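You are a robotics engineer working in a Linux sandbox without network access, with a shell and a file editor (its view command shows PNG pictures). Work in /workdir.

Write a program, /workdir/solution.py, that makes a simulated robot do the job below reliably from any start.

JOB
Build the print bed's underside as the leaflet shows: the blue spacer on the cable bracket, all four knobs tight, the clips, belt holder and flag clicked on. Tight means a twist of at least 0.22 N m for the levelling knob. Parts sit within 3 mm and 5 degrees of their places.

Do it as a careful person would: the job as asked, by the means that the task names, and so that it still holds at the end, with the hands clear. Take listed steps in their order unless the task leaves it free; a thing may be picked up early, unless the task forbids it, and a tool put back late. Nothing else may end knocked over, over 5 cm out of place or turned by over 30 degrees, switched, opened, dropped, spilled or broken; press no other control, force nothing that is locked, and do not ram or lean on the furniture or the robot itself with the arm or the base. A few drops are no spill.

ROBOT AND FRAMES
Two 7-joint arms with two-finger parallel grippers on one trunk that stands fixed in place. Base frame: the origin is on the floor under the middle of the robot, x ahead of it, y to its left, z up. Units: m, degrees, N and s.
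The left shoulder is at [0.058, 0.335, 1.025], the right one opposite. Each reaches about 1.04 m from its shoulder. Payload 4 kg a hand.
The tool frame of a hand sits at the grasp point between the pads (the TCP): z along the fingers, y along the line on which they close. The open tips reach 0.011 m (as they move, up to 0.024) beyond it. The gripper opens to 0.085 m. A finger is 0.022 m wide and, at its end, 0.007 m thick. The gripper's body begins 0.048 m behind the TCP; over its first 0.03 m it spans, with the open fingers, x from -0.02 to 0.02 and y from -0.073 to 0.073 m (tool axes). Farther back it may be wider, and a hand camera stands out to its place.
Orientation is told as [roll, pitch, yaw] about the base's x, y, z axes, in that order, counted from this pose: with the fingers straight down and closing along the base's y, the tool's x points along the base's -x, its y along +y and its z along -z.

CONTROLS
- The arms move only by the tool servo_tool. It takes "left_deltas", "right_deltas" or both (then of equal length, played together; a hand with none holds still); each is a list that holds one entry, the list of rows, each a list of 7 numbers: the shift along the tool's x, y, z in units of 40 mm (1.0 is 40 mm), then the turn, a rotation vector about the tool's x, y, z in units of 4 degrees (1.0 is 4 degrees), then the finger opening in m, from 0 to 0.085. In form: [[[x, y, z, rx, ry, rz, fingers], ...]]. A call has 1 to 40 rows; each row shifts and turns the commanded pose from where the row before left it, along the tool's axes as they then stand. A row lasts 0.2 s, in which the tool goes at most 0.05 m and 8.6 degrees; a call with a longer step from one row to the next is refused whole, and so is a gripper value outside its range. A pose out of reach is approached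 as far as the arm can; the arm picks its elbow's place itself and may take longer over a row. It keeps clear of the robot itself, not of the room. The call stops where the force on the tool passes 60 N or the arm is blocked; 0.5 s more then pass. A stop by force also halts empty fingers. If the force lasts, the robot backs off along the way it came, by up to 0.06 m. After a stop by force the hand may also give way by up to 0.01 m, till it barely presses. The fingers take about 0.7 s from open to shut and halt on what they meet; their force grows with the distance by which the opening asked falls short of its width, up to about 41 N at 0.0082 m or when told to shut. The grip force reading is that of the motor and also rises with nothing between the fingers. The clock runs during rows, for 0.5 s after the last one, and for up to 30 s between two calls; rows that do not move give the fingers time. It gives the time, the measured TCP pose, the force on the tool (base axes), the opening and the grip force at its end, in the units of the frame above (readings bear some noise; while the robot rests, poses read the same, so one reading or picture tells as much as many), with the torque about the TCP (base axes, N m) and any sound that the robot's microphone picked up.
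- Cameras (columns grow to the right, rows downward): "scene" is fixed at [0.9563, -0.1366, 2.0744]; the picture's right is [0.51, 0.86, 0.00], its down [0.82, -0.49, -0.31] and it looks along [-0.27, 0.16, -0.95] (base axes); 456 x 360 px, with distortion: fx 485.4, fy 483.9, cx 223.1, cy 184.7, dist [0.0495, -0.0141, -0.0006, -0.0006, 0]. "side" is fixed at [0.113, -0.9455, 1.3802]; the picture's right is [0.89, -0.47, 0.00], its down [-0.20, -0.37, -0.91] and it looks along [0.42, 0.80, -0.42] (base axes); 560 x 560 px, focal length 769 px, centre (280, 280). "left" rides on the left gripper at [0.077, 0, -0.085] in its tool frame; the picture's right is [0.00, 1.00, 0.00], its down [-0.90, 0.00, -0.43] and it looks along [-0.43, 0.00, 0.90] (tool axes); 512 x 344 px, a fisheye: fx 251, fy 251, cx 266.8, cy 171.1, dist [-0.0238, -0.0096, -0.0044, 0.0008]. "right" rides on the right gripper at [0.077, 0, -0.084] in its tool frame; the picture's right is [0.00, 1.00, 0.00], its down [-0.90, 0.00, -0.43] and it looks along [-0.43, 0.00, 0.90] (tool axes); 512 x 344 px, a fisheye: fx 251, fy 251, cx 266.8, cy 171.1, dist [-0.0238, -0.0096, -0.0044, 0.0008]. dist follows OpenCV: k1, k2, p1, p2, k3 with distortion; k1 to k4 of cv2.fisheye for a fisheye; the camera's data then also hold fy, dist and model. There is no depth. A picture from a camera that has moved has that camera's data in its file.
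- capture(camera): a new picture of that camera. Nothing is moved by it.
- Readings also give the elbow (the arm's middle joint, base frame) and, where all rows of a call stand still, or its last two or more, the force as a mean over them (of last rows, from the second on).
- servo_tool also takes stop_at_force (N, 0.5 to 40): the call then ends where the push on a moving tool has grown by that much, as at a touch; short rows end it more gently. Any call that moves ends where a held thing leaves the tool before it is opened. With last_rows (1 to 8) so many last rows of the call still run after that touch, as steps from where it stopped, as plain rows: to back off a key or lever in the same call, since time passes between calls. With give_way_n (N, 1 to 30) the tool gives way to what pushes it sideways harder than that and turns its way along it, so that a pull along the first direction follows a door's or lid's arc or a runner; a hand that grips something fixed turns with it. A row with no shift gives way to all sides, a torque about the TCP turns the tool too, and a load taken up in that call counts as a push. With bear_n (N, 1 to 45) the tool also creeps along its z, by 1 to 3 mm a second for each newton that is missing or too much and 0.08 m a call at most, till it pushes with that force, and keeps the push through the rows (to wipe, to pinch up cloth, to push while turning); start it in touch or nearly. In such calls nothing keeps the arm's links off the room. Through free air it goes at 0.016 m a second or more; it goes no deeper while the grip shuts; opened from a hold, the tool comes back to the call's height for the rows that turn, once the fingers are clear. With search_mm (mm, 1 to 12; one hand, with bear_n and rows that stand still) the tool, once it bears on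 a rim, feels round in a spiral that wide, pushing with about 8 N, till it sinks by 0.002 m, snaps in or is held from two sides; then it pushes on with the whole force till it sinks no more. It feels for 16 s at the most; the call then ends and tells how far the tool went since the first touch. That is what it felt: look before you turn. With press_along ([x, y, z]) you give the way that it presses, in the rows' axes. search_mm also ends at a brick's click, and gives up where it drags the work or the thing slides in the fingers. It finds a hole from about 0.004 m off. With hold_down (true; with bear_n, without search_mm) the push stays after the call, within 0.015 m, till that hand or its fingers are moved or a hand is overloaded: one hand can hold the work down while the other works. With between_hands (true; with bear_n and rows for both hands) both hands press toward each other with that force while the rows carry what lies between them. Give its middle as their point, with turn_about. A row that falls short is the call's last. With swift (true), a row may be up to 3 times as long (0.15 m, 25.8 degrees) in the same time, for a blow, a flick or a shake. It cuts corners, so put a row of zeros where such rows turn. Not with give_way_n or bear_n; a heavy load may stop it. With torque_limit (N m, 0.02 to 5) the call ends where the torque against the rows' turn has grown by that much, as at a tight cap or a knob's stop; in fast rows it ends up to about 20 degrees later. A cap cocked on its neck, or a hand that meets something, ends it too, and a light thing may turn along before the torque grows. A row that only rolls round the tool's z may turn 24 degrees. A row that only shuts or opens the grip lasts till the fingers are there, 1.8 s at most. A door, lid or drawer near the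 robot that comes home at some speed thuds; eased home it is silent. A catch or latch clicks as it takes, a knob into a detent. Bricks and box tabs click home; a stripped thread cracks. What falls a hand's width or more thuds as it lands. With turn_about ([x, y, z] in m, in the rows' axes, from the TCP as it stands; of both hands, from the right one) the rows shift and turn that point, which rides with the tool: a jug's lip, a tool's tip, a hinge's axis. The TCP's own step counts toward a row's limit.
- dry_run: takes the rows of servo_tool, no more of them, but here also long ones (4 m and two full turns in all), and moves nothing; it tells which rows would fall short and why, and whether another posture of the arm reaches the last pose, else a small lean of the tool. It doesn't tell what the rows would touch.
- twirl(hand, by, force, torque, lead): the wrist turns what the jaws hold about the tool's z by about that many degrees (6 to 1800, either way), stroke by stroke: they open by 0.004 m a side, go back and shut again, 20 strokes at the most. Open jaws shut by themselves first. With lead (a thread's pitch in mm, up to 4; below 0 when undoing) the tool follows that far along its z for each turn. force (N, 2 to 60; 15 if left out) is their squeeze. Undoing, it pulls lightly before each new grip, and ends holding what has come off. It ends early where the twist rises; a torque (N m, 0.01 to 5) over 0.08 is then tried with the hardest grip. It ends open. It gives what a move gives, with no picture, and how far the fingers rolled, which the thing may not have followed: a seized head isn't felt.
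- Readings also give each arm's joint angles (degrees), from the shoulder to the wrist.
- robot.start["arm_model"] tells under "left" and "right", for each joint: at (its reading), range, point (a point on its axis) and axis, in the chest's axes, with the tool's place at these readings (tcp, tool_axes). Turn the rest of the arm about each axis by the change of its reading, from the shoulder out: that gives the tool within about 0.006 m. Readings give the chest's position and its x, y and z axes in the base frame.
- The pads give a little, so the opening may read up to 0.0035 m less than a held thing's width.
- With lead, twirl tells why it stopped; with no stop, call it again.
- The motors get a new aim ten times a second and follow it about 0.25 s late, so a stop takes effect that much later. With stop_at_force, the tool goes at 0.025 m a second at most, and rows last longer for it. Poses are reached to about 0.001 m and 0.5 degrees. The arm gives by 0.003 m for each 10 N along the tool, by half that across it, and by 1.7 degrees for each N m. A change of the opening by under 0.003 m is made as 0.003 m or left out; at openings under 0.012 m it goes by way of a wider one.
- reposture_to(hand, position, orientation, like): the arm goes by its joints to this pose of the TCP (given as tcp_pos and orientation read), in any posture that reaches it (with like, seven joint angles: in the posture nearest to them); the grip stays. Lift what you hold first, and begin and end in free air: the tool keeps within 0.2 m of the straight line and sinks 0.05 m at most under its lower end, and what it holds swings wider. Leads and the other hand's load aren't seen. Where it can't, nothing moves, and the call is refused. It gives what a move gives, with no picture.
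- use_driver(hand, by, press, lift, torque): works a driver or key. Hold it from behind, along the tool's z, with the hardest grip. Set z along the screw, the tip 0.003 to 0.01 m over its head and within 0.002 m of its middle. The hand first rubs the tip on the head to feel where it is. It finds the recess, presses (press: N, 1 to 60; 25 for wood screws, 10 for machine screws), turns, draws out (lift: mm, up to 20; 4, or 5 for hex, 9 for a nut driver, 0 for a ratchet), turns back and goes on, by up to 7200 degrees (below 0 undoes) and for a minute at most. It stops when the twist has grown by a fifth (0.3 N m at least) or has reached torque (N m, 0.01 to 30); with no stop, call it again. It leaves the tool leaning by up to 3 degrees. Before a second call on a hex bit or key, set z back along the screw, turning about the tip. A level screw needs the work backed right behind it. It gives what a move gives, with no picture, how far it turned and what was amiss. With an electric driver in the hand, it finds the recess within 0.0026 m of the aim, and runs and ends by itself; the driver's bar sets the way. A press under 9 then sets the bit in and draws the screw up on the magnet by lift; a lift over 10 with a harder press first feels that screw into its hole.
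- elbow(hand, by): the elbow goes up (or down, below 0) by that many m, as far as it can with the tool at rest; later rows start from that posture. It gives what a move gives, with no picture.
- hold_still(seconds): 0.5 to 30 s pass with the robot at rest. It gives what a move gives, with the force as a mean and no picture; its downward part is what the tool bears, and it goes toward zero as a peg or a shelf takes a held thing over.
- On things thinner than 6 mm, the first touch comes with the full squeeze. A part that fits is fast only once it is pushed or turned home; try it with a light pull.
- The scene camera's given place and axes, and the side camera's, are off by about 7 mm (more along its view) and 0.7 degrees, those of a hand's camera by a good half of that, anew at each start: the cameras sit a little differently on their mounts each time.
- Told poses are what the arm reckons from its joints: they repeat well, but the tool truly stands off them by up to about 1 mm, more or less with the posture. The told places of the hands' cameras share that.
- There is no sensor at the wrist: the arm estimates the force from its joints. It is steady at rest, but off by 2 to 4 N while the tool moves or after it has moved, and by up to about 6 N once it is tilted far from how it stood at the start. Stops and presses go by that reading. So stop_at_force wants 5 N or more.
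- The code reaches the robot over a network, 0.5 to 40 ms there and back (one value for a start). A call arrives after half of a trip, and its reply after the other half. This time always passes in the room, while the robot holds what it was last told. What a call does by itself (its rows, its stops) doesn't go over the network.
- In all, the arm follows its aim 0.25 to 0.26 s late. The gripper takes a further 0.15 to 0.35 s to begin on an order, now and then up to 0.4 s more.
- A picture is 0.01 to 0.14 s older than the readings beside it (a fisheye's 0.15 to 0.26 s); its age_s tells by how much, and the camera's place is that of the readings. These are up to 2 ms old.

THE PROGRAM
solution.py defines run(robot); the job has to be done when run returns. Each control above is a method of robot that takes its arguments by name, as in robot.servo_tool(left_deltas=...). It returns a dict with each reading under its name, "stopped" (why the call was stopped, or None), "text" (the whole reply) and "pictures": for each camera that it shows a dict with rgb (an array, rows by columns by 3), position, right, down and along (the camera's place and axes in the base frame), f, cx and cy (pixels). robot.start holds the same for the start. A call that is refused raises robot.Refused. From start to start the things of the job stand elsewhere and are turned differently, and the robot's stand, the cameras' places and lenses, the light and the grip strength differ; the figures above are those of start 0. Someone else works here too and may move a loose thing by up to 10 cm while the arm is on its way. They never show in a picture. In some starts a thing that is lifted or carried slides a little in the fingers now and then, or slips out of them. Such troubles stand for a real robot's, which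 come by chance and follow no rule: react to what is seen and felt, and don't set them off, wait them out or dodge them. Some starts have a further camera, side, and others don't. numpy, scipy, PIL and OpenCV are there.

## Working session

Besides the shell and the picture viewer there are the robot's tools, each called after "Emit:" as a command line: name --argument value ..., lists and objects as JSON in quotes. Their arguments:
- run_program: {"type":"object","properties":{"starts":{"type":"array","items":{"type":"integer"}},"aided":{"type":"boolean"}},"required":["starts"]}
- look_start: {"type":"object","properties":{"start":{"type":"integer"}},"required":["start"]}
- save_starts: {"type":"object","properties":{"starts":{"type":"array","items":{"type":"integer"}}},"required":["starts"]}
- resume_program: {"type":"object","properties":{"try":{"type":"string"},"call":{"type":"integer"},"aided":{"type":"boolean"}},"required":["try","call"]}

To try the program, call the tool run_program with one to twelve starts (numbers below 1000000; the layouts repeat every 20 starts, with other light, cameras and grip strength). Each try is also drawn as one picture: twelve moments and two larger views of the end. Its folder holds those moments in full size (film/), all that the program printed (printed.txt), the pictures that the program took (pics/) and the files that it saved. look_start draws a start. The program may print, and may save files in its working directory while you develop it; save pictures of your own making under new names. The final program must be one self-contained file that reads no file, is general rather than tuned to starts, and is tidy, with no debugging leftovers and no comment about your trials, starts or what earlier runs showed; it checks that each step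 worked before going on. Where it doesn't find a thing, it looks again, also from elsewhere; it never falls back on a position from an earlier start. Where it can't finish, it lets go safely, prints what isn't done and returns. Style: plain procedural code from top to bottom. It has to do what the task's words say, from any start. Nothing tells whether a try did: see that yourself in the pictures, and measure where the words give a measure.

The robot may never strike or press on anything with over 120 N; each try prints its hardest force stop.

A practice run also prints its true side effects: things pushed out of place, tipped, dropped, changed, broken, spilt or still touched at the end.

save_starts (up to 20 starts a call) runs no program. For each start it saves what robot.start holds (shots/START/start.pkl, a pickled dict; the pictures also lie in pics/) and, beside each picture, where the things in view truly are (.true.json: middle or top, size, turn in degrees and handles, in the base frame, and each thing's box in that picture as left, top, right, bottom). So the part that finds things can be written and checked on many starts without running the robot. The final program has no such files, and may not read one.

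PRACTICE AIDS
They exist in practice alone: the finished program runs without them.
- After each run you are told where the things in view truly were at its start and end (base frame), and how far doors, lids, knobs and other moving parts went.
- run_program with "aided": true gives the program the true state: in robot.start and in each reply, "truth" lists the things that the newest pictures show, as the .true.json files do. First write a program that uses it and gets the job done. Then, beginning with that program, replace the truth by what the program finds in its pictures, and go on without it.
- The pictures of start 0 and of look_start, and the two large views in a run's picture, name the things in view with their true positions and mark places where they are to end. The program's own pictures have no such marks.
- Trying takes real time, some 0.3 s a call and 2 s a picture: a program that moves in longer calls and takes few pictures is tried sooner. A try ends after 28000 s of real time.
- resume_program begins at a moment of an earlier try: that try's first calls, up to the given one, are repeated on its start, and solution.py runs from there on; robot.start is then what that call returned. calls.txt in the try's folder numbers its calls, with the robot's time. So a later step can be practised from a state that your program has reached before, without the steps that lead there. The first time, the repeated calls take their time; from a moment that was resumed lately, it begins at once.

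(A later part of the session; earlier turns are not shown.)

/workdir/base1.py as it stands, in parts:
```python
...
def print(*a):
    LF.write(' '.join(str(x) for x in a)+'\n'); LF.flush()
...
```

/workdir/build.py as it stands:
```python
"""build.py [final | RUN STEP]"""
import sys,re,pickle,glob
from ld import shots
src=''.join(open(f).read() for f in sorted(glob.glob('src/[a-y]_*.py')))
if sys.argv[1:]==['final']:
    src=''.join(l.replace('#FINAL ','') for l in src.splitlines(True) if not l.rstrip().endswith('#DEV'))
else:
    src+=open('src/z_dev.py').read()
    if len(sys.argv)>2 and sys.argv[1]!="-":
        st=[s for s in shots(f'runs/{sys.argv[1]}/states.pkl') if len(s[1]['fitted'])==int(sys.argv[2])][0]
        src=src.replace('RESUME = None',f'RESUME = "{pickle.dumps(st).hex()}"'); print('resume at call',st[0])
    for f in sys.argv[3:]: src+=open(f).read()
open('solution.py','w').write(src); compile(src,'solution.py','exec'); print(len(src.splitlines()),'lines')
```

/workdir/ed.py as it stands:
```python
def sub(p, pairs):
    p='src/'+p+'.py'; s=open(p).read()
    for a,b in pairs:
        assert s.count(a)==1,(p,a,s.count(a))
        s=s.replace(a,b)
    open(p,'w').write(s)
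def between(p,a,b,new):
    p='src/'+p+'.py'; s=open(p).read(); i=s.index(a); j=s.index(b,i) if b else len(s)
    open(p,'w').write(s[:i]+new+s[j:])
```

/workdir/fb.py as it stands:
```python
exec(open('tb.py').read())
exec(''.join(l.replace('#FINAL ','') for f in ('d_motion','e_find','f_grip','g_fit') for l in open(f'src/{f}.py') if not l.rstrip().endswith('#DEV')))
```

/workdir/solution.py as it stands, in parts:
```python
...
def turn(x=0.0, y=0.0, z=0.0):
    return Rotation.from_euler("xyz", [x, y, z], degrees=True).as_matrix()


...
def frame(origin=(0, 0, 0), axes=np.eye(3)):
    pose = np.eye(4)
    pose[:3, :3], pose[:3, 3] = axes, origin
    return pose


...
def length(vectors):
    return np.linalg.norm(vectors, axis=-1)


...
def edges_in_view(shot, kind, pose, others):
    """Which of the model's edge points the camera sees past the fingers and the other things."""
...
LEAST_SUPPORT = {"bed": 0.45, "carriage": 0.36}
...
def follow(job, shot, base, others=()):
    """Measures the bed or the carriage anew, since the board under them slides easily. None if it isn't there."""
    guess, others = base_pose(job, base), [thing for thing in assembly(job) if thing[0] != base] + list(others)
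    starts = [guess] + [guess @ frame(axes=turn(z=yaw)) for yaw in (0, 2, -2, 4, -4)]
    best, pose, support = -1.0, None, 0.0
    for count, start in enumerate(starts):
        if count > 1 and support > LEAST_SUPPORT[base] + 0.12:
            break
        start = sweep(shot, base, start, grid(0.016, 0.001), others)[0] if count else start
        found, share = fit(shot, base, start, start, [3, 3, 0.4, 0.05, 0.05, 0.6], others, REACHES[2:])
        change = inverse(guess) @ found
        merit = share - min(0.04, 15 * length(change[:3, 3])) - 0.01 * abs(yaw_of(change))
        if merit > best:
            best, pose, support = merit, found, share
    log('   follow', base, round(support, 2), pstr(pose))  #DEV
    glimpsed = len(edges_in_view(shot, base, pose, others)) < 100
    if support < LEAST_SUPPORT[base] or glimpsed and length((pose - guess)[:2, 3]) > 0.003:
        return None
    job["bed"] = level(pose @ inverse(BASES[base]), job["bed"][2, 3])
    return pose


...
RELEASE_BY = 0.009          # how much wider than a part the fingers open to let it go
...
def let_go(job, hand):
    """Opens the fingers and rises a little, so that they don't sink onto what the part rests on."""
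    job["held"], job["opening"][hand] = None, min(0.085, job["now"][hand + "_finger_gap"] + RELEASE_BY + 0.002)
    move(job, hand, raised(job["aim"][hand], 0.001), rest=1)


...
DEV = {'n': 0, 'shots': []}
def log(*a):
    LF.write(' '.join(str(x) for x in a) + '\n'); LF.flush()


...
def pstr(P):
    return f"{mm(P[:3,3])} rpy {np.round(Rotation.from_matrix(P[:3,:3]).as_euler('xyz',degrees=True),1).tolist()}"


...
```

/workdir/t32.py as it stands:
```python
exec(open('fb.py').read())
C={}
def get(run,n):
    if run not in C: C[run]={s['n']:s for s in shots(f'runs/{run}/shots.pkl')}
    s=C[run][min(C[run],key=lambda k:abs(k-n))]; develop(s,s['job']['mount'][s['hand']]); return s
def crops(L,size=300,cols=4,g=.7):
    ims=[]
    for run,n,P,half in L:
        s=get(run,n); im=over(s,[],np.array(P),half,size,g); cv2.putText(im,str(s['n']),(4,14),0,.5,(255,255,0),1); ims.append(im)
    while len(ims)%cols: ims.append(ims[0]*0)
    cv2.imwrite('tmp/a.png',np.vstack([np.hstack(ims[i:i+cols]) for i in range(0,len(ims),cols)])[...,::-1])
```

View /workdir/tmp/a.png

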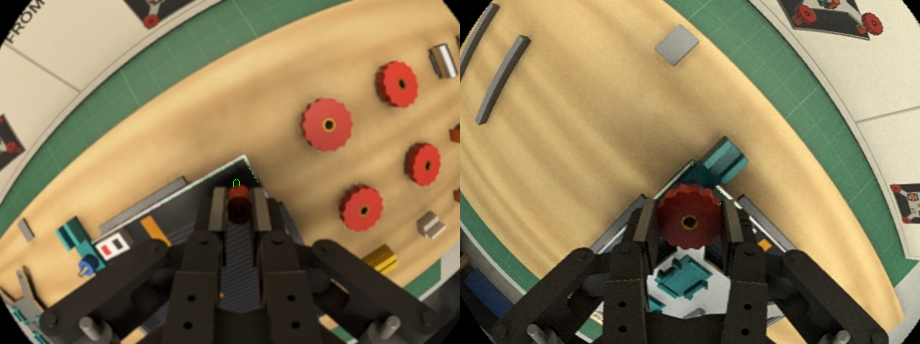

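```bash
cd /workdir && cat > tmp/e.py <<'E'
from ed import *
sub('e_find',[
("""    starts = [guess] + [guess @ frame(axes=turn(z=yaw)) for yaw in (0, 2, -2, 4, -4)]
    best, pose, support = -1.0, None, 0.0
    for count, start in enumerate(starts):
""","""    starts = [guess] + [guess @ frame(axes=turn(z=yaw)) for yaw in (0, 2, -2, 4, -4)]
    best, pose, support = -1.0, guess, 0.0
    for count, start in enumerate(starts):
"""),
("""        if merit > best:
            best, pose, support = merit, found, share
    log('   follow', base, round(support, 2), pstr(pose))  #DEV
    glimpsed = len(edges_in_view(shot, base, pose, others)) < 100
    if support < LEAST_SUPPORT[base] or glimpsed and length((pose - guess)[:2, 3]) > 0.003:
        return None
""","""        credible = length(change[:2, 3]) < 0.003 or len(edges_in_view(shot, base, found, others)) >= 100
        if merit > best and credible:
            best, pose, support = merit, found, share
    log('   follow', base, round(support, 2), pstr(pose))  #DEV
    if support < LEAST_SUPPORT[base]:
        return None
"""),
])
sub('f_grip',[
("""    job["held"], job["opening"][hand] = None, min(0.085, job["now"][hand + "_finger_gap"] + RELEASE_BY + 0.002)
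""","""    gap = job["now"][hand + "_finger_gap"]
    job["held"], job["opening"][hand] = None, min(0.085, gap + (0.007 if gap < 0.008 else RELEASE_BY + 0.002))
"""),
])
E
PYTHONPATH=. python tmp/e.py; cat > t43.py <<'E'
exec(open('t32.py').read())
for run,n in (('030_start104',73),('021_start4',883)):
    s=get(run,n); j=dict(s['job']); o=[(j['held'][0],s['tool']@j['held'][1])] if j['held'] else []
    b=j['bed'][:3,3].round(4); p=follow(j,s,'bed',o); print(run,b,p is not None and p[:3,3].round(4))
E
python t43.py; python build.py final; python lint.py | grep -v "unused local"; grep -nE "DEV|FINAL|log\(|dev_|pickle|open\(|start [0-9]|trial" solution.py; grep -n "#" solution.py | grep -v "# -----" | cut -c1-150; tail -32 solution.py
```

```text
030_start104 [0.6901 0.0746 0.7488] [0.6898 0.0747 0.7488]
021_start4 [0.6917 0.0752 0.7488] False
1831 lines
unused globals ['SCREW_TOP', 'make_model', 'run']
long lines []
474:    ratio = np.log((cv2.GaussianBlur(shot["rgb"], (0, 0), 0.7) + 6.0) / (cv2.medianBlur(shot["rgb"], 75) + 6.0))
672:    layers = np.float32(np.dstack([np.log(shot["tone"].mean(2)), coloured | ~shot["clear"]]))
145:SCREWS = [(75, 75), (75, -75), (-75, 75), (-75, -75)]       # the first stands beside the terminal block
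150:BOARD = block(142, 383, -8, 0, 14)                          # the kit's board, as it lies under the bed
151:CRADLE = 0.001                                              # a bearing lies up to twice this far off the board
207:# period: the turn after which a part looks the same (0: round). The fingers take it at 'grip', closing at the angle
208:# 'across' to its y, with their lowest corner 'low' above its foot. It can first touch 'entry' above its place.
209:# A tight part resists all the way in.
223:# The ways in which a part can lie, as turns about x and y, each with the period of its look from above.
235:# The leaflet's steps: each part, what it goes on, and its place there. Heights are over the bed's foot.
253:REACHES = (8, 8, 5, 5, 3, 3, 2, 2, 2)       # px searched across an edge, round by round
254:FLAT_SLACK = (3, 3, 0.1, 0.1, 0.1, 10)      # mm and degrees by which a guess at a resting part may be off
256:COLOURS = {     # ranges of hue and of saturation, and the least brightness
591:    for rest, period in RESTS[kind][kind == "bearing":]:       # a lying bearing is known by its gleam
735:CROSSING = 0.545            # how far a wrist may go from its shoulder toward the other arm
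736:TWIST_RANGE = (18, 295)     # of a hand's camera, away from pointing at its shoulder, within the last joint's range
913:WORK_AREA = (0.2, 0.68)     # how far from the bed's middle, along its x and y, loose parts are looked for
914:SURE = 0.55                 # the merit from which a find is trusted
1202:HOVER = 0.005               # a held part is measured this far above where it can first touch
1203:RELEASE_BY = 0.009          # how much wider than a part the fingers open to let it go
1204:AWKWARD = 22                # the hindrance from which a part is moved before it is taken
1205:UPRIGHT = 25                # the tilt up to which a part is taken as it lies
1275:        best_twist = 160 + 110 * SIDE[hand] if kind == "knob" else 180      # a knob then has a long first stroke
1486:        higher = 0.025 * min(misses_at(job, middle_of(kind, plan["pose"])), 2)       # out of the hand's own shadow
1608:LEAST_TURN = 1500           # a knob that resists sooner has met something and isn't down
1609:SNUG, TIGHT = 0.3, 0.43     # N m as read, which can be 0.2 more than the knob's twist
            off = inspect(job, kind, base, place)
            if off is None or abs(yaw_of(off)) < 2.5:
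                return
            fit_part(job, kind, base, place, off)
        except Setback as trouble:
            print(f"{kind}: {trouble}; trying again")
        back_off(job)


def run(robot):
    start = robot.start
    job = {"robot": robot, "now": start, "heard": "", "turned": 0.0, "working": None, "held": None, "last seen": None,
           "bed": None, "fitted": [], "loose": [], "free spots": [], "misses": [], "blocked": [], "in place": False,
           "mount": dict.fromkeys(HANDS, np.eye(4)),
           "opening": dict.fromkeys(HANDS, 0.085),
           "shoulder": {hand: np.add(start["arm_model"][hand]["point"][1], start["chest position"]) for hand in HANDS}}
    job["aim"] = {hand: tool_pose(job, hand) for hand in HANDS}
    try:
        calibrate_cameras(job)
        for kind, base, place in STEPS:
            do_step(job, kind, base, place)
            if kind == "carriage":
                straighten_bracket(job)
    except (GiveUp, Setback) as trouble:
        print("Stopped:", trouble)
    for leave in (back_off, park):
        try:
            leave(job)
        except Setback as trouble:
            print("While clearing the hands:", trouble)
    left = [kind for kind, _, _ in STEPS[len(job["fitted"]):]]
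    print("Not fitted: " + ", ".join(left) if left else "All parts are fitted.")
```

Emit:
run_program --starts '[112,113,114,115,116,117,118,119,120,121,122,123]'

```text
start 112: the program ran to its end; ended at 1335 s after 627 calls; force stops 0; side effects: none; picture: runs/031_start112/film.png
truly, at the start (base frame, m): cable bracket middle [0.827, 0.209, 0.758], turned -180.0 degrees; short bed spacer middle [0.777, 0.225, 0.756], turned -90.0 degrees; long bed spacer middle [0.73, 0.225, 0.758], turned -90.0 degrees; long bed spacer middle [0.683, 0.225, 0.758], turned -90.0 degrees; long bed spacer middle [0.636, 0.225, 0.758], turned -90.0 degrees; bed carriage middle [0.715, 0.363, 0.767], turned -90.0 degrees; linear bearing middle [0.769, -0.213, 0.76], turned -90.0 degrees; linear bearing middle [0.769, -0.273, 0.76], turned -90.0 degrees; linear bearing middle [0.701, -0.273, 0.76], turned -90.0 degrees; levelling knob middle [0.771, -0.073, 0.757], turned -90.0 degrees; levelling knob middle [0.771, -0.143, 0.757], turned -90.0 degrees; levelling knob middle [0.701, -0.073, 0.757], turned -90.0 degrees; levelling knob middle [0.701, -0.143, 0.757], turned -90.0 degrees; bearing clip middle [0.637, -0.202, 0.762], turned -90.0 degrees; bearing clip middle [0.637, -0.272, 0.762], turned -90.0 degrees; bearing clip middle [0.701, -0.212, 0.762], turned -90.0 degrees
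truly, at the end (base frame, m): cable bracket middle [0.782, 0.147, 0.758], turned -91.0 degrees; short bed spacer middle [0.766, 0.147, 0.764], turned -90.0 degrees; long bed spacer middle [0.763, -0.003, 0.762], turned -122.0 degrees; long bed spacer middle [0.613, -0.001, 0.762], turned -117.0 degrees; long bed spacer middle [0.615, 0.149, 0.762], turned -87.0 degrees; bed carriage middle [0.69, 0.072, 0.777], turned -91.0 degrees; linear bearing middle [0.664, 0.111, 0.786], turned -91.0 degrees; linear bearing middle [0.689, 0.036, 0.786], turned -91.0 degrees; linear bearing middle [0.716, 0.109, 0.786], turned -91.0 degrees; levelling knob middle [0.764, -0.003, 0.783], turned -83.0 degrees; levelling knob middle [0.614, -0.001, 0.783], turned 9.0 degrees; levelling knob middle [0.766, 0.147, 0.783], turned -105.0 degrees; levelling knob middle [0.616, 0.149, 0.783], turned -132.0 degrees; bearing clip middle [0.716, 0.109, 0.788], turned -91.0 degrees; bearing clip middle [0.689, 0.035, 0.788], turned -91.0 degrees; bearing clip middle [0.664, 0.11, 0.788], turned -91.0 degrees
All parts are fitted.

start 113: the program ran to its end; ended at 1279 s after 605 calls; force stops 0; side effects: none; picture: runs/031_start113/film.png
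truly, at the start (base frame, m): cable bracket middle [0.827, 0.209, 0.758], turned -180.0 degrees; short bed spacer middle [0.777, 0.225, 0.756], turned -90.0 degrees; long bed spacer middle [0.73, 0.225, 0.758], turned -90.0 degrees; long bed spacer middle [0.683, 0.225, 0.758], turned -90.0 degrees; long bed spacer middle [0.636, 0.225, 0.758], turned -90.0 degrees; bed carriage middle [0.715, 0.363, 0.767], turned -90.0 degrees; linear bearing middle [0.769, -0.213, 0.76], turned -90.0 degrees; linear bearing middle [0.769, -0.273, 0.76], turned -90.0 degrees; linear bearing middle [0.701, -0.273, 0.76], turned -90.0 degrees; levelling knob middle [0.771, -0.073, 0.757], turned -90.0 degrees; levelling knob middle [0.771, -0.143, 0.757], turned -90.0 degrees; levelling knob middle [0.701, -0.073, 0.757], turned -90.0 degrees; levelling knob middle [0.701, -0.143, 0.757], turned -90.0 degrees; bearing clip middle [0.637, -0.202, 0.762], turned -90.0 degrees; bearing clip middle [0.637, -0.272, 0.762], turned -90.0 degrees; bearing clip middle [0.701, -0.212, 0.762], turned -90.0 degrees
truly, at the end (base frame, m): cable bracket middle [0.781, 0.147, 0.758], turned -94.0 degrees; short bed spacer middle [0.764, 0.148, 0.764], turned -105.0 degrees; long bed spacer middle [0.612, 0.0, 0.762], turned -54.0 degrees; long bed spacer middle [0.761, -0.003, 0.762], turned -114.0 degrees; long bed spacer middle [0.615, 0.15, 0.762], turned -90.0 degrees; bed carriage middle [0.688, 0.073, 0.777], turned -91.0 degrees; linear bearing middle [0.663, 0.112, 0.786], turned -91.0 degrees; linear bearing middle [0.688, 0.036, 0.786], turned 89.0 degrees; linear bearing middle [0.715, 0.111, 0.786], turned -91.0 degrees; levelling knob middle [0.612, 0.0, 0.783], turned -18.0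 degrees; levelling knob middle [0.614, 0.15, 0.783], turned -134.0 degrees; levelling knob middle [0.764, 0.148, 0.783], turned -94.0 degrees; levelling knob middle [0.762, -0.002, 0.783], turned -107.0 degrees; bearing clip middle [0.715, 0.11, 0.788], turned -91.0 degrees; bearing clip middle [0.688, 0.037, 0.788], turned -91.0 degrees; bearing clip middle [0.663, 0.111, 0.788], turned -92.0 degrees
bearing: it slipped out of the fingers; trying again
All parts are fitted.

start 114: the program ran to its end; ended at 1257 s after 583 calls; force stops 0; side effects: none; picture: runs/031_start114/film.png
truly, at the start (base frame, m): cable bracket middle [0.827, 0.209, 0.758], turned -180.0 degrees; short bed spacer middle [0.777, 0.225, 0.756], turned -90.0 degrees; long bed spacer middle [0.73, 0.225, 0.758], turned -90.0 degrees; long bed spacer middle [0.683, 0.225, 0.758], turned -90.0 degrees; long bed spacer middle [0.636, 0.225, 0.758], turned -90.0 degrees; bed carriage middle [0.715, 0.363, 0.767], turned -90.0 degrees; linear bearing middle [0.769, -0.213, 0.76], turned -90.0 degrees; linear bearing middle [0.769, -0.273, 0.76], turned -90.0 degrees; linear bearing middle [0.701, -0.273, 0.76], turned -90.0 degrees; levelling knob middle [0.771, -0.073, 0.757], turned -90.0 degrees; levelling knob middle [0.771, -0.143, 0.757], turned -90.0 degrees; levelling knob middle [0.701, -0.073, 0.757], turned -90.0 degrees; levelling knob middle [0.701, -0.143, 0.757], turned -90.0 degrees; bearing clip middle [0.637, -0.202, 0.762], turned -90.0 degrees; bearing clip middle [0.637, -0.272, 0.762], turned -90.0 degrees; bearing clip middle [0.701, -0.212, 0.762], turned -90.0 degrees
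truly, at the end (base frame, m): cable bracket middle [0.781, 0.149, 0.758], turned -92.0 degrees; short bed spacer middle [0.764, 0.149, 0.764], turned -104.0 degrees; long bed spacer middle [0.612, 0.002, 0.762], turned -101.0 degrees; long bed spacer middle [0.615, 0.152, 0.762], turned 28.0 degrees; long bed spacer middle [0.762, -0.001, 0.762], turned -105.0 degrees; bed carriage middle [0.688, 0.076, 0.777], turned -91.0 degrees; linear bearing middle [0.688, 0.039, 0.786], turned -91.0 degrees; linear bearing middle [0.664, 0.113, 0.786], turned -91.0 degrees; linear bearing middle [0.715, 0.112, 0.786], turned 89.0 degrees; levelling knob middle [0.612, 0.002, 0.783], turned -10.0 degrees; levelling knob middle [0.615, 0.152, 0.783], turned -142.0 degrees; levelling knob middle [0.765, 0.149, 0.783], turned -66.0 degrees; levelling knob middle [0.762, -0.001, 0.783], turned -68.0 degrees; bearing clip middle [0.663, 0.113, 0.788], turned -92.0 degrees; bearing clip middle [0.688, 0.039, 0.788], turned -91.0 degrees; bearing clip middle [0.715, 0.112, 0.788], turned -91.0 degrees
red spacer: the fingers didn't get hold of it; trying again
All parts are fitted.

start 115: the program ran to its end; ended at 1154 s after 540 calls; force stops 0; side effects: none; picture: runs/031_start115/film.png
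truly, at the start (base frame, m): cable bracket middle [0.827, 0.209, 0.758], turned -180.0 degrees; short bed spacer middle [0.777, 0.225, 0.756], turned -90.0 degrees; long bed spacer middle [0.73, 0.225, 0.758], turned -90.0 degrees; long bed spacer middle [0.683, 0.225, 0.758], turned -90.0 degrees; long bed spacer middle [0.636, 0.225, 0.758], turned -90.0 degrees; bed carriage middle [0.715, 0.363, 0.767], turned -90.0 degrees; linear bearing middle [0.769, -0.213, 0.76], turned -90.0 degrees; linear bearing middle [0.769, -0.273, 0.76], turned -90.0 degrees; linear bearing middle [0.701, -0.273, 0.76], turned -90.0 degrees; levelling knob middle [0.771, -0.073, 0.757], turned -90.0 degrees; levelling knob middle [0.771, -0.143, 0.757], turned -90.0 degrees; levelling knob middle [0.701, -0.073, 0.757], turned -90.0 degrees; levelling knob middle [0.701, -0.143, 0.757], turned -90.0 degrees; bearing clip middle [0.637, -0.202, 0.762], turned -90.0 degrees; bearing clip middle [0.637, -0.272, 0.762], turned -90.0 degrees; bearing clip middle [0.701, -0.212, 0.762], turned -90.0 degrees
truly, at the end (base frame, m): cable bracket middle [0.783, 0.148, 0.758], turned -93.0 degrees; long bed spacer middle [0.616, 0.001, 0.762], turned -101.0 degrees; long bed spacer middle [0.765, -0.001, 0.762], turned -102.0 degrees; long bed spacer middle [0.617, 0.151, 0.762], turned -91.0 degrees; bed carriage middle [0.691, 0.075, 0.777], turned -91.0 degrees; linear bearing middle [0.69, 0.037, 0.786], turned -91.0 degrees; linear bearing middle [0.665, 0.113, 0.786], turned -91.0 degrees; linear bearing middle [0.717, 0.111, 0.786], turned 89.0 degrees; levelling knob middle [0.765, -0.001, 0.783], turned -72.0 degrees; levelling knob middle [0.615, 0.0, 0.783], turned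 -5.0 degrees; levelling knob middle [0.767, 0.149, 0.783], turned -94.0 degrees; levelling knob middle [0.617, 0.15, 0.783], turned -55.0 degrees; bearing clip middle [0.665, 0.112, 0.788], turned -91.0 degrees; bearing clip middle [0.69, 0.038, 0.788], turned -91.0 degrees; bearing clip middle [0.717, 0.111, 0.788], turned -91.0 degrees; belt holder middle [0.691, 0.075, 0.785], turned 89.0 degrees
All parts are fitted.

start 116: the program ran to its end; ended at 1366 s after 797 calls; force stops 0; side effects: none; picture: runs/031_start116/film.png
truly, at the start (base frame, m): cable bracket middle [0.827, 0.209, 0.758], turned -180.0 degrees; short bed spacer middle [0.777, 0.225, 0.756], turned -90.0 degrees; long bed spacer middle [0.73, 0.225, 0.758], turned -90.0 degrees; long bed spacer middle [0.683, 0.225, 0.758], turned -90.0 degrees; long bed spacer middle [0.636, 0.225, 0.758], turned -90.0 degrees; bed carriage middle [0.715, 0.363, 0.767], turned -90.0 degrees; linear bearing middle [0.769, -0.213, 0.76], turned -90.0 degrees; linear bearing middle [0.769, -0.273, 0.76], turned -90.0 degrees; linear bearing middle [0.701, -0.273, 0.76], turned -90.0 degrees; levelling knob middle [0.771, -0.073, 0.757], turned -90.0 degrees; levelling knob middle [0.771, -0.143, 0.757], turned -90.0 degrees; levelling knob middle [0.701, -0.073, 0.757], turned -90.0 degrees; levelling knob middle [0.701, -0.143, 0.757], turned -90.0 degrees; bearing clip middle [0.637, -0.202, 0.762], turned -90.0 degrees; bearing clip middle [0.637, -0.272, 0.762], turned -90.0 degrees; bearing clip middle [0.701, -0.212, 0.762], turned -90.0 degrees
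truly, at the end (base frame, m): cable bracket middle [0.72, 0.086, 0.759], turned 172.0 degrees; short bed spacer middle [0.722, 0.102, 0.765], turned 168.0 degrees; long bed spacer middle [0.743, 0.251, 0.769], turned 169.0 degrees; long bed spacer middle [0.573, 0.124, 0.763], turned 155.0 degrees; long bed spacer middle [0.594, 0.271, 0.769], turned 175.0 degrees; bed carriage middle [0.658, 0.186, 0.782], turned 172.0 degrees; linear bearing middle [0.692, -0.178, 0.76], turned -97.0 degrees; linear bearing middle [0.685, -0.238, 0.76], turned -97.0 degrees; linear bearing middle [0.618, -0.229, 0.76], turned -97.0 degrees; levelling knob middle [0.524, -0.048, 0.757], turned 125.0 degrees; levelling knob middle [0.637, -0.131, 0.757], turned 84.0 degrees; levelling knob middle [0.721, 0.101, 0.784], turned 44.0 degrees; levelling knob middle [0.574, -0.111, 0.757], turned 64.0 degrees; bearing clip middle [0.563, -0.152, 0.762], turned -97.0 degrees; bearing clip middle [0.554, -0.221, 0.762], turned -97.0 degrees; bearing clip middle [0.625, -0.17, 0.762], turned -97.0 degrees
knob: it isn't home; trying again
knob: the knob isn't on its screw; trying again
knob: the knob isn't on its screw; trying again
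knob: the hand didn't get where it was to go; trying again
knob: the hand didn't get where it was to go; trying again
knob: the hand didn't get where it was to go; trying again
knob: the hand didn't get where it was to go; trying again
knob: the hand didn't get where it was to go; trying again
knob: the hand didn't get where it was to go; trying again
knob: the hand didn't get where it was to go; trying again
knob: the hand didn't get where it was to go; trying again
Stopped: the knob couldn't be fitted
Not fitted: knob, knob, knob, bearing, bearing, bearing, clip, clip, clip, belt holder, flag

start 117: the program ran to its end; ended at 1246 s after 591 calls; force stops 0; side effects: none; picture: runs/031_start117/film.png
truly, at the start (base frame, m): cable bracket middle [0.827, 0.209, 0.758], turned -180.0 degrees; short bed spacer middle [0.777, 0.225, 0.756], turned -90.0 degrees; long bed spacer middle [0.73, 0.225, 0.758], turned -90.0 degrees; long bed spacer middle [0.683, 0.225, 0.758], turned -90.0 degrees; long bed spacer middle [0.636, 0.225, 0.758], turned -90.0 degrees; bed carriage middle [0.715, 0.363, 0.767], turned -90.0 degrees; linear bearing middle [0.769, -0.213, 0.76], turned -90.0 degrees; linear bearing middle [0.769, -0.273, 0.76], turned -90.0 degrees; linear bearing middle [0.701, -0.273, 0.76], turned -90.0 degrees; levelling knob middle [0.771, -0.073, 0.757], turned -90.0 degrees; levelling knob middle [0.771, -0.143, 0.757], turned -90.0 degrees; levelling knob middle [0.701, -0.073, 0.757], turned -90.0 degrees; levelling knob middle [0.701, -0.143, 0.757], turned -90.0 degrees; bearing clip middle [0.637, -0.202, 0.762], turned -90.0 degrees; bearing clip middle [0.637, -0.272, 0.762], turned -90.0 degrees; bearing clip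 middle [0.701, -0.212, 0.762], turned -90.0 degrees
truly, at the end (base frame, m): cable bracket middle [0.78, 0.149, 0.758], turned -91.0 degrees; short bed spacer middle [0.764, 0.149, 0.764], turned -97.0 degrees; long bed spacer middle [0.614, 0.152, 0.762], turned -94.0 degrees; long bed spacer middle [0.762, -0.001, 0.762], turned -109.0 degrees; long bed spacer middle [0.612, 0.002, 0.762], turned -108.0 degrees; bed carriage middle [0.688, 0.075, 0.777], turned -91.0 degrees; linear bearing middle [0.662, 0.113, 0.786], turned -91.0 degrees; linear bearing middle [0.687, 0.039, 0.786], turned -91.0 degrees; linear bearing middle [0.714, 0.112, 0.786], turned -91.0 degrees; levelling knob middle [0.762, -0.001, 0.783], turned -61.0 degrees; levelling knob middle [0.612, 0.001, 0.783], turned 10.0 degrees; levelling knob middle [0.764, 0.149, 0.783], turned -67.0 degrees; levelling knob middle [0.614, 0.151, 0.783], turned -149.0 degrees; bearing clip middle [0.715, 0.112, 0.788], turned -91.0 degrees; bearing clip middle [0.688, 0.038, 0.788], turned -91.0 degrees; bearing clip middle [0.663, 0.113, 0.788], turned -91.0 degrees
cable bracket: the fingers didn't get hold of it; trying again
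All parts are fitted.

start 118: the program ran to its end; ended at 1380 s after 692 calls; force stops 0; side effects: none; picture: runs/031_start118/film.png
truly, at the start (base frame, m): cable bracket middle [0.827, 0.209, 0.758], turned -180.0 degrees; short bed spacer middle [0.777, 0.225, 0.756], turned -90.0 degrees; long bed spacer middle [0.73, 0.225, 0.758], turned -90.0 degrees; long bed spacer middle [0.683, 0.225, 0.758], turned -90.0 degrees; long bed spacer middle [0.636, 0.225, 0.758], turned -90.0 degrees; bed carriage middle [0.715, 0.363, 0.767], turned -90.0 degrees; linear bearing middle [0.769, -0.213, 0.76], turned -90.0 degrees; linear bearing middle [0.769, -0.273, 0.76], turned -90.0 degrees; linear bearing middle [0.701, -0.273, 0.76], turned -90.0 degrees; levelling knob middle [0.771, -0.073, 0.757], turned -90.0 degrees; levelling knob middle [0.771, -0.143, 0.757], turned -90.0 degrees; levelling knob middle [0.701, -0.073, 0.757], turned -90.0 degrees; levelling knob middle [0.701, -0.143, 0.757], turned -90.0 degrees; bearing clip middle [0.637, -0.202, 0.762], turned -90.0 degrees; bearing clip middle [0.637, -0.272, 0.762], turned -90.0 degrees; bearing clip middle [0.701, -0.212, 0.762], turned -90.0 degrees
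truly, at the end (base frame, m): cable bracket middle [0.782, 0.148, 0.758], turned -93.0 degrees; short bed spacer middle [0.766, 0.148, 0.764], turned -104.0 degrees; long bed spacer middle [0.613, 0.0, 0.762], turned -112.0 degrees; long bed spacer middle [0.616, 0.151, 0.762], turned -91.0 degrees; long bed spacer middle [0.763, -0.002, 0.762], turned -110.0 degrees; bed carriage middle [0.69, 0.075, 0.777], turned -91.0 degrees; linear bearing middle [0.665, 0.113, 0.786], turned -91.0 degrees; linear bearing middle [0.689, 0.038, 0.786], turned -91.0 degrees; linear bearing middle [0.717, 0.111, 0.786], turned -91.0 degrees; levelling knob middle [0.613, 0.001, 0.783], turned 31.0 degrees; levelling knob middle [0.616, 0.151, 0.783], turned -118.0 degrees; levelling knob middle [0.766, 0.148, 0.783], turned -100.0 degrees; levelling knob middle [0.763, -0.002, 0.783], turned -80.0 degrees; bearing clip middle [0.717, 0.111, 0.788], turned -91.0 degrees; bearing clip middle [0.689, 0.038, 0.788], turned -91.0 degrees; bearing clip middle [0.665, 0.112, 0.788], turned -91.0 degrees
knob: it slipped out of the fingers; trying again
All parts are fitted.

start 119: the program ran to its end; ended at 1264 s after 588 calls; force stops 0; side effects: none; picture: runs/031_start119/film.png
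truly, at the start (base frame, m): cable bracket middle [0.827, 0.209, 0.758], turned -180.0 degrees; short bed spacer middle [0.777, 0.225, 0.756], turned -90.0 degrees; long bed spacer middle [0.73, 0.225, 0.758], turned -90.0 degrees; long bed spacer middle [0.683, 0.225, 0.758], turned -90.0 degrees; long bed spacer middle [0.636, 0.225, 0.758], turned -90.0 degrees; bed carriage middle [0.715, 0.363, 0.767], turned -90.0 degrees; linear bearing middle [0.769, -0.213, 0.76], turned -90.0 degrees; linear bearing middle [0.769, -0.273, 0.76], turned -90.0 degrees; linear bearing middle [0.701, -0.273, 0.76], turned -90.0 degrees; levelling knob middle [0.771, -0.073, 0.757], turned -90.0 degrees; levelling knob middle [0.771, -0.143, 0.757], turned -90.0 degrees; levelling knob middle [0.701, -0.073, 0.757], turned -90.0 degrees; levelling knob middle [0.701, -0.143, 0.757], turned -90.0 degrees; bearing clip middle [0.637, -0.202, 0.762], turned -90.0 degrees; bearing clip middle [0.637, -0.272, 0.762], turned -90.0 degrees; bearing clip middle [0.701, -0.212, 0.762], turned -90.0 degrees
truly, at the end (base frame, m): cable bracket middle [0.784, 0.148, 0.758], turned -92.0 degrees; short bed spacer middle [0.768, 0.149, 0.764], turned -90.0 degrees; long bed spacer middle [0.765, -0.001, 0.762], turned -121.0 degrees; long bed spacer middle [0.615, 0.001, 0.762], turned -113.0 degrees; long bed spacer middle [0.618, 0.151, 0.762], turned -86.0 degrees; bed carriage middle [0.691, 0.075, 0.777], turned -91.0 degrees; linear bearing middle [0.691, 0.039, 0.786], turned -91.0 degrees; linear bearing middle [0.666, 0.113, 0.786], turned -91.0 degrees; linear bearing middle [0.718, 0.112, 0.786], turned -91.0 degrees; levelling knob middle [0.765, -0.002, 0.783], turned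 -116.0 degrees; levelling knob middle [0.617, 0.151, 0.783], turned -120.0 degrees; levelling knob middle [0.767, 0.148, 0.783], turned -71.0 degrees; levelling knob middle [0.615, 0.001, 0.783], turned -7.0 degrees; bearing clip middle [0.666, 0.112, 0.788], turned -91.0 degrees; bearing clip middle [0.691, 0.038, 0.788], turned -91.0 degrees; bearing clip middle [0.718, 0.111, 0.788], turned -91.0 degrees
All parts are fitted.

start 120: the program ran to its end; ended at 1306 s after 615 calls; force stops 0; side effects: none; picture: runs/031_start120/film.png
truly, at the start (base frame, m): cable bracket middle [0.827, 0.209, 0.758], turned -180.0 degrees; short bed spacer middle [0.777, 0.225, 0.756], turned -90.0 degrees; long bed spacer middle [0.73, 0.225, 0.758], turned -90.0 degrees; long bed spacer middle [0.683, 0.225, 0.758], turned -90.0 degrees; long bed spacer middle [0.636, 0.225, 0.758], turned -90.0 degrees; bed carriage middle [0.715, 0.363, 0.767], turned -90.0 degrees; linear bearing middle [0.769, -0.213, 0.76], turned -90.0 degrees; linear bearing middle [0.769, -0.273, 0.76], turned -90.0 degrees; linear bearing middle [0.701, -0.273, 0.76], turned -90.0 degrees; levelling knob middle [0.771, -0.073, 0.757], turned -90.0 degrees; levelling knob middle [0.771, -0.143, 0.757], turned -90.0 degrees; levelling knob middle [0.701, -0.073, 0.757], turned -90.0 degrees; levelling knob middle [0.701, -0.143, 0.757], turned -90.0 degrees; bearing clip middle [0.637, -0.202, 0.762], turned -90.0 degrees; bearing clip middle [0.637, -0.272, 0.762], turned -90.0 degrees; bearing clip middle [0.701, -0.212, 0.762], turned -90.0 degrees
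truly, at the end (base frame, m): cable bracket middle [0.782, 0.149, 0.758], turned -91.0 degrees; short bed spacer middle [0.766, 0.149, 0.764], turned -91.0 degrees; long bed spacer middle [0.614, 0.001, 0.762], turned -121.0 degrees; long bed spacer middle [0.763, -0.001, 0.762], turned -103.0 degrees; bed carriage middle [0.69, 0.075, 0.777], turned -91.0 degrees; linear bearing middle [0.69, 0.038, 0.786], turned -91.0 degrees; linear bearing middle [0.665, 0.113, 0.786], turned -91.0 degrees; linear bearing middle [0.717, 0.111, 0.786], turned 89.0 degrees; levelling knob middle [0.614, 0.001, 0.783], turned -1.0 degrees; levelling knob middle [0.616, 0.151, 0.783], turned -121.0 degrees; levelling knob middle [0.766, 0.149, 0.783], turned -84.0 degrees; levelling knob middle [0.764, -0.001, 0.783], turned -82.0 degrees; bearing clip middle [0.665, 0.112, 0.788], turned -91.0 degrees; bearing clip middle [0.69, 0.038, 0.788], turned -91.0 degrees; bearing clip middle [0.717, 0.111, 0.788], turned -91.0 degrees; belt holder middle [0.69, 0.075, 0.785], turned 89.0 degrees
bearing: the fingers met something on the way down; trying again
All parts are fitted.

start 121: the program ran to its end; ended at 1209 s after 574 calls; force stops 0; side effects: none; picture: runs/031_start121/film.png
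truly, at the start (base frame, m): cable bracket middle [0.827, 0.209, 0.758], turned -180.0 degrees; short bed spacer middle [0.777, 0.225, 0.756], turned -90.0 degrees; long bed spacer middle [0.73, 0.225, 0.758], turned -90.0 degrees; long bed spacer middle [0.683, 0.225, 0.758], turned -90.0 degrees; long bed spacer middle [0.636, 0.225, 0.758], turned -90.0 degrees; bed carriage middle [0.715, 0.363, 0.767], turned -90.0 degrees; linear bearing middle [0.769, -0.213, 0.76], turned -90.0 degrees; linear bearing middle [0.769, -0.273, 0.76], turned -90.0 degrees; linear bearing middle [0.701, -0.273, 0.76], turned -90.0 degrees; levelling knob middle [0.771, -0.073, 0.757], turned -90.0 degrees; levelling knob middle [0.771, -0.143, 0.757], turned -90.0 degrees; levelling knob middle [0.701, -0.073, 0.757], turned -90.0 degrees; levelling knob middle [0.701, -0.143, 0.757], turned -90.0 degrees; bearing clip middle [0.637, -0.202, 0.762], turned -90.0 degrees; bearing clip middle [0.637, -0.272, 0.762], turned -90.0 degrees; bearing clip middle [0.701, -0.212, 0.762], turned -90.0 degrees
truly, at the end (base frame, m): cable bracket middle [0.782, 0.149, 0.758], turned -91.0 degrees; short bed spacer middle [0.766, 0.149, 0.764], turned -93.0 degrees; long bed spacer middle [0.613, 0.001, 0.762], turned -111.0 degrees; long bed spacer middle [0.615, 0.151, 0.762], turned -92.0 degrees; long bed spacer middle [0.764, -0.001, 0.762], turned -110.0 degrees; bed carriage middle [0.69, 0.075, 0.777], turned -91.0 degrees; linear bearing middle [0.689, 0.039, 0.786], turned -91.0 degrees; linear bearing middle [0.665, 0.114, 0.786], turned -91.0 degrees; linear bearing middle [0.716, 0.112, 0.786], turned -91.0 degrees; levelling knob middle [0.764, -0.001, 0.783], turned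 -93.0 degrees; levelling knob middle [0.614, 0.001, 0.783], turned 1.0 degrees; levelling knob middle [0.766, 0.149, 0.783], turned -110.0 degrees; levelling knob middle [0.616, 0.151, 0.783], turned -116.0 degrees; bearing clip middle [0.665, 0.113, 0.788], turned -91.0 degrees; bearing clip middle [0.69, 0.038, 0.788], turned -91.0 degrees; bearing clip middle [0.717, 0.112, 0.788], turned -91.0 degrees
All parts are fitted.

start 122: the program ran to its end; ended at 1372 s after 653 calls; force stops 0; side effects: none; picture: runs/031_start122/film.png
truly, at the start (base frame, m): cable bracket middle [0.827, 0.209, 0.758], turned -180.0 degrees; short bed spacer middle [0.777, 0.225, 0.756], turned -90.0 degrees; long bed spacer middle [0.73, 0.225, 0.758], turned -90.0 degrees; long bed spacer middle [0.683, 0.225, 0.758], turned -90.0 degrees; long bed spacer middle [0.636, 0.225, 0.758], turned -90.0 degrees; bed carriage middle [0.715, 0.363, 0.767], turned -90.0 degrees; linear bearing middle [0.769, -0.213, 0.76], turned -90.0 degrees; linear bearing middle [0.769, -0.273, 0.76], turned -90.0 degrees; linear bearing middle [0.701, -0.273, 0.76], turned -90.0 degrees; levelling knob middle [0.771, -0.073, 0.757], turned -90.0 degrees; levelling knob middle [0.771, -0.143, 0.757], turned -90.0 degrees; levelling knob middle [0.701, -0.073, 0.757], turned -90.0 degrees; levelling knob middle [0.701, -0.143, 0.757], turned -90.0 degrees; bearing clip middle [0.637, -0.202, 0.762], turned -90.0 degrees; bearing clip middle [0.637, -0.272, 0.762], turned -90.0 degrees; bearing clip middle [0.701, -0.212, 0.762], turned -90.0 degrees
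truly, at the end (base frame, m): cable bracket middle [0.781, 0.15, 0.758], turned -90.0 degrees; short bed spacer middle [0.765, 0.15, 0.764], turned -91.0 degrees; long bed spacer middle [0.612, 0.002, 0.762], turned -106.0 degrees; long bed spacer middle [0.763, -0.001, 0.762], turned -89.0 degrees; bed carriage middle [0.688, 0.075, 0.777], turned -91.0 degrees; linear bearing middle [0.663, 0.113, 0.786], turned -91.0 degrees; linear bearing middle [0.688, 0.038, 0.786], turned -90.0 degrees; linear bearing middle [0.714, 0.112, 0.786], turned -91.0 degrees; levelling knob middle [0.613, 0.001, 0.783], turned 24.0 degrees; levelling knob middle [0.615, 0.151, 0.783], turned -122.0 degrees; levelling knob middle [0.765, 0.149, 0.783], turned -85.0 degrees; levelling knob middle [0.763, -0.001, 0.783], turned -149.0 degrees; bearing clip middle [0.715, 0.112, 0.788], turned -91.0 degrees; bearing clip middle [0.688, 0.038, 0.788], turned -91.0 degrees; bearing clip middle [0.663, 0.113, 0.788], turned -91.0 degrees; belt holder middle [0.688, 0.075, 0.785], turned 90.0 degrees
knob: the fingers met something on the way down; trying again
All parts are fitted.

start 123: the program ran to its end; ended at 1267 s after 616 calls; force stops 0; side effects: none; picture: runs/031_start123/film.png
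truly, at the start (base frame, m): cable bracket middle [0.827, 0.209, 0.758], turned -180.0 degrees; short bed spacer middle [0.777, 0.225, 0.756], turned -90.0 degrees; long bed spacer middle [0.73, 0.225, 0.758], turned -90.0 degrees; long bed spacer middle [0.683, 0.225, 0.758], turned -90.0 degrees; long bed spacer middle [0.636, 0.225, 0.758], turned -90.0 degrees; bed carriage middle [0.715, 0.363, 0.767], turned -90.0 degrees; linear bearing middle [0.769, -0.213, 0.76], turned -90.0 degrees; linear bearing middle [0.769, -0.273, 0.76], turned -90.0 degrees; linear bearing middle [0.701, -0.273, 0.76], turned -90.0 degrees; levelling knob middle [0.771, -0.073, 0.757], turned -90.0 degrees; levelling knob middle [0.771, -0.143, 0.757], turned -90.0 degrees; levelling knob middle [0.701, -0.073, 0.757], turned -90.0 degrees; levelling knob middle [0.701, -0.143, 0.757], turned -90.0 degrees; bearing clip middle [0.637, -0.202, 0.762], turned -90.0 degrees; bearing clip middle [0.637, -0.272, 0.762], turned -90.0 degrees; bearing clip middle [0.701, -0.212, 0.762], turned -90.0 degrees
truly, at the end (base frame, m): cable bracket middle [0.783, 0.149, 0.758], turned -92.0 degrees; short bed spacer middle [0.767, 0.149, 0.764], turned -89.0 degrees; long bed spacer middle [0.616, 0.151, 0.762], turned -91.0 degrees; long bed spacer middle [0.614, 0.001, 0.762], turned -113.0 degrees; long bed spacer middle [0.764, -0.001, 0.762], turned -107.0 degrees; bed carriage middle [0.691, 0.075, 0.777], turned -91.0 degrees; linear bearing middle [0.666, 0.113, 0.786], turned -91.0 degrees; linear bearing middle [0.691, 0.039, 0.786], turned -91.0 degrees; linear bearing middle [0.718, 0.111, 0.786], turned -91.0 degrees; levelling knob middle [0.615, 0.001, 0.783], turned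 -57.0 degrees; levelling knob middle [0.617, 0.151, 0.783], turned -138.0 degrees; levelling knob middle [0.767, 0.149, 0.783], turned -88.0 degrees; levelling knob middle [0.765, -0.001, 0.783], turned -49.0 degrees; bearing clip middle [0.718, 0.111, 0.788], turned -91.0 degrees; bearing clip middle [0.691, 0.038, 0.788], turned -91.0 degrees; bearing clip middle [0.666, 0.112, 0.788], turned -91.0 degrees
All parts are fitted.
```

```bash
cd /workdir && cp solution.py tmp/final_031.py; cp -r src tmp/src_031; ls runs/031_start116 runs/031_start116/pics | head -20; wc -l runs/031_start116/calls.txt; sed -n '140,146p' runs/031_start116/calls.txt | cut -c1-260
```

```text
runs/031_start116:
calls.txt
film
film.png
pics
printed.txt
solution.py

runs/031_start116/pics:
000_left.json
000_left.png
000_right.json
000_right.png
000_scene.json
000_scene.png
000_side.json
000_side.png
003_left.json
003_left.png
004_right.json
797 runs/031_start116/calls.txt
140 245.9 s servo_tool
141 250.5 s servo_tool
142 251.8 s servo_tool
143 256.7 s servo_tool
144 258.0 s servo_tool
145 262.4 s servo_tool
146 263.9 s servo_tool
```

View /workdir/runs/031_start116/film.png

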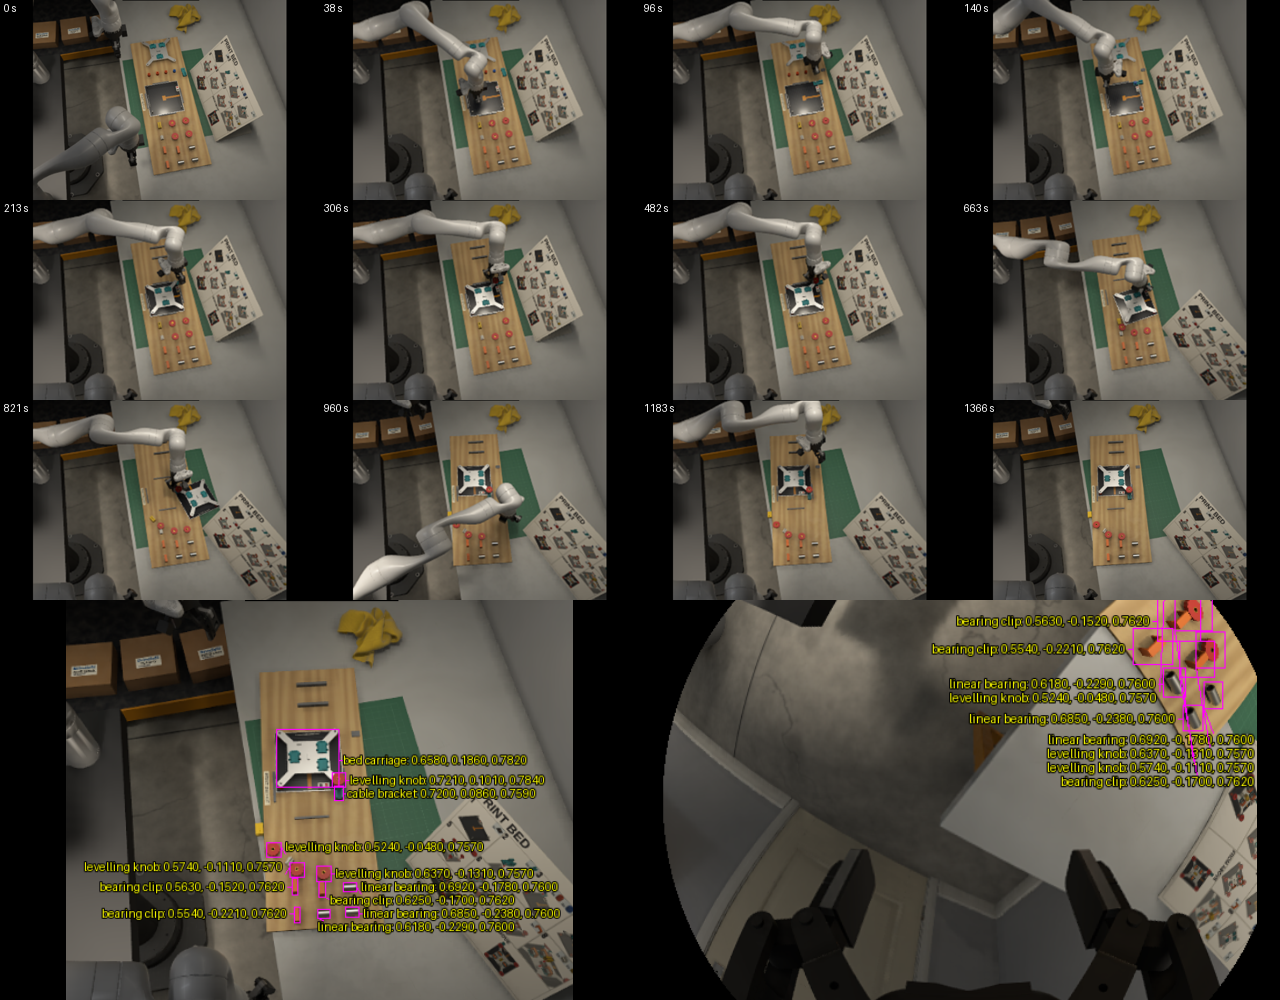

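```bash
cd /workdir && awk '{d=$2-p; p=$2; if($1>=120&&$1<=400) printf "%s%s:%.1f ", $1, ($4=="capture"?"C":""), d} END{print ""}' runs/031_start116/calls.txt | fold -w 220; sed -n '/^def turn_stroke/,/^def sits_right/p' src/g_fit.py | head -5
```

```text
120:2.7 121C:0.0 122:5.5 123:1.9 124C:0.0 125:4.3 126C:0.0 127:2.2 128:1.9 129:1.5 130:4.7 131C:0.0 132:1.0 133:0.7 134:1.1 135:3.7 136:1.1 137:4.3 138:1.3 139:4.1 140:1.1 141:4.6 142:1.3 143:4.9 144:1.3 145:4.4 146:1.5 
147:4.9 148:1.5 149:4.3 150:1.5 151:4.2 152:1.5 153:4.3 154:1.6 155:4.1 156:1.3 157:4.3 158:1.8 159:6.6 160:1.3 161:5.1 162:2.2 163:4.9 164:1.3 165:4.3 166:1.5 167:7.7 168:2.0 169:4.6 170:1.3 171:4.1 172:1.1 173:4.5 174:
1.5 175:5.3 176:1.3 177:4.3 178:1.5 179:4.1 180:1.3 181:4.4 182:1.8 183:5.7 184:1.3 185:4.3 186:1.5 187:5.3 188:1.3 189:4.6 190:1.5 191:4.1 192:1.3 193:4.3 194:1.8 195:3.4 196:0.7 197:1.1 198:0.7 199:0.7 200:1.4 201:1.0 
202:0.7 203:0.9 204:0.7 205:2.1 206:4.4 207:1.8 208:0.8 209:0.8 210:0.7 211:2.0 212:0.7 213:0.7 214:0.7 215:1.2 216:0.7 217:0.7 218:0.7 219:1.4 220:0.7 221:0.7 222:1.1 223:1.5 224:4.5 225:1.3 226:1.1 227:0.7 228:0.7 229:
0.7 230:1.3 231:0.7 232:0.7 233:3.5 234:1.3 235:4.5 236:1.3 237:1.2 238:0.7 239:0.7 240:1.8 241:0.7 242:0.7 243:0.7 244:1.3 245:0.7 246:0.7 247:1.7 248:0.7 249:0.7 250:0.7 251:0.7 252:1.3 253:4.3 254:1.5 255:0.8 256:0.7 
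257:1.2 258:0.7 259:4.7 260:1.3 261:4.6 262:2.0 263:0.8 264:0.7 265:1.2 266:0.7 267:0.7 268:1.5 269:0.7 270:1.9 271:0.7 272:0.7 273:1.7 274:0.7 275:0.7 276:0.7 277:1.5 278:4.8 279:1.3 280:0.8 281:0.7 282:5.3 283:1.3 284:
4.4 285:1.4 286:0.8 287:0.7 288:1.8 289:0.7 290:0.7 291:0.7 292:1.2 293:0.8 294:2.0 295:0.7 296:0.7 297:0.7 298:1.4 299:0.7 300:0.6 301:1.4 302:4.3 303:1.8 304:0.8 305:0.7 306:0.7 307:0.7 308:1.2 309:0.7 310:0.7 311:1.4 
312:0.7 313:2.0 314:0.7 315:0.7 316:0.7 317:1.3 318:0.9 319:1.3 320:4.4 321:1.3 322:2.1 323C:0.0 324:4.0 325:3.1 326:1.9 327C:0.0 328:1.8 329:0.9 330C:0.0 331:5.4 332:0.9 333C:0.0 334:3.7 335:0.9 336C:0.0 337:4.7 338:1.9
 339:1.5 340:0.7 341:1.7 342:3.7 343:1.5 344:3.2 345:0.7 346:0.8 347:0.8 348:0.9 349:1.3 350:4.4 351:1.8 352:3.6 353:2.1 354:3.9 355:1.5 356:1.0 357:0.8 358:3.1 359:1.3 360:4.0 361:1.8 362:3.5 363:1.5 364:3.9 365:1.5 366
:3.7 367:1.3 368:3.7 369:1.3 370:3.5 371:1.3 372:3.8 373:1.3 374:3.6 375:1.3 376:3.7 377:1.8 378:3.6 379:1.3 380:3.8 381:1.5 382:3.5 383:1.1 384:3.7 385:1.8 386:3.5 387:1.3 388:3.7 389:2.0 390:3.6 391:1.3 392:3.8 393:1.9
 394:4.8 395:1.3 396:3.7 397:1.5 398:2.2 399:0.7 400:2.5 
def turn_stroke(job, hand, knob, pitch, last):
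    """Turns the gripped knob clockwise, to the stroke's end or until it is tight. Tells whether it is.

    After a stop by torque the reading is useless, so the twist is then read off short plain steps.
    """
```

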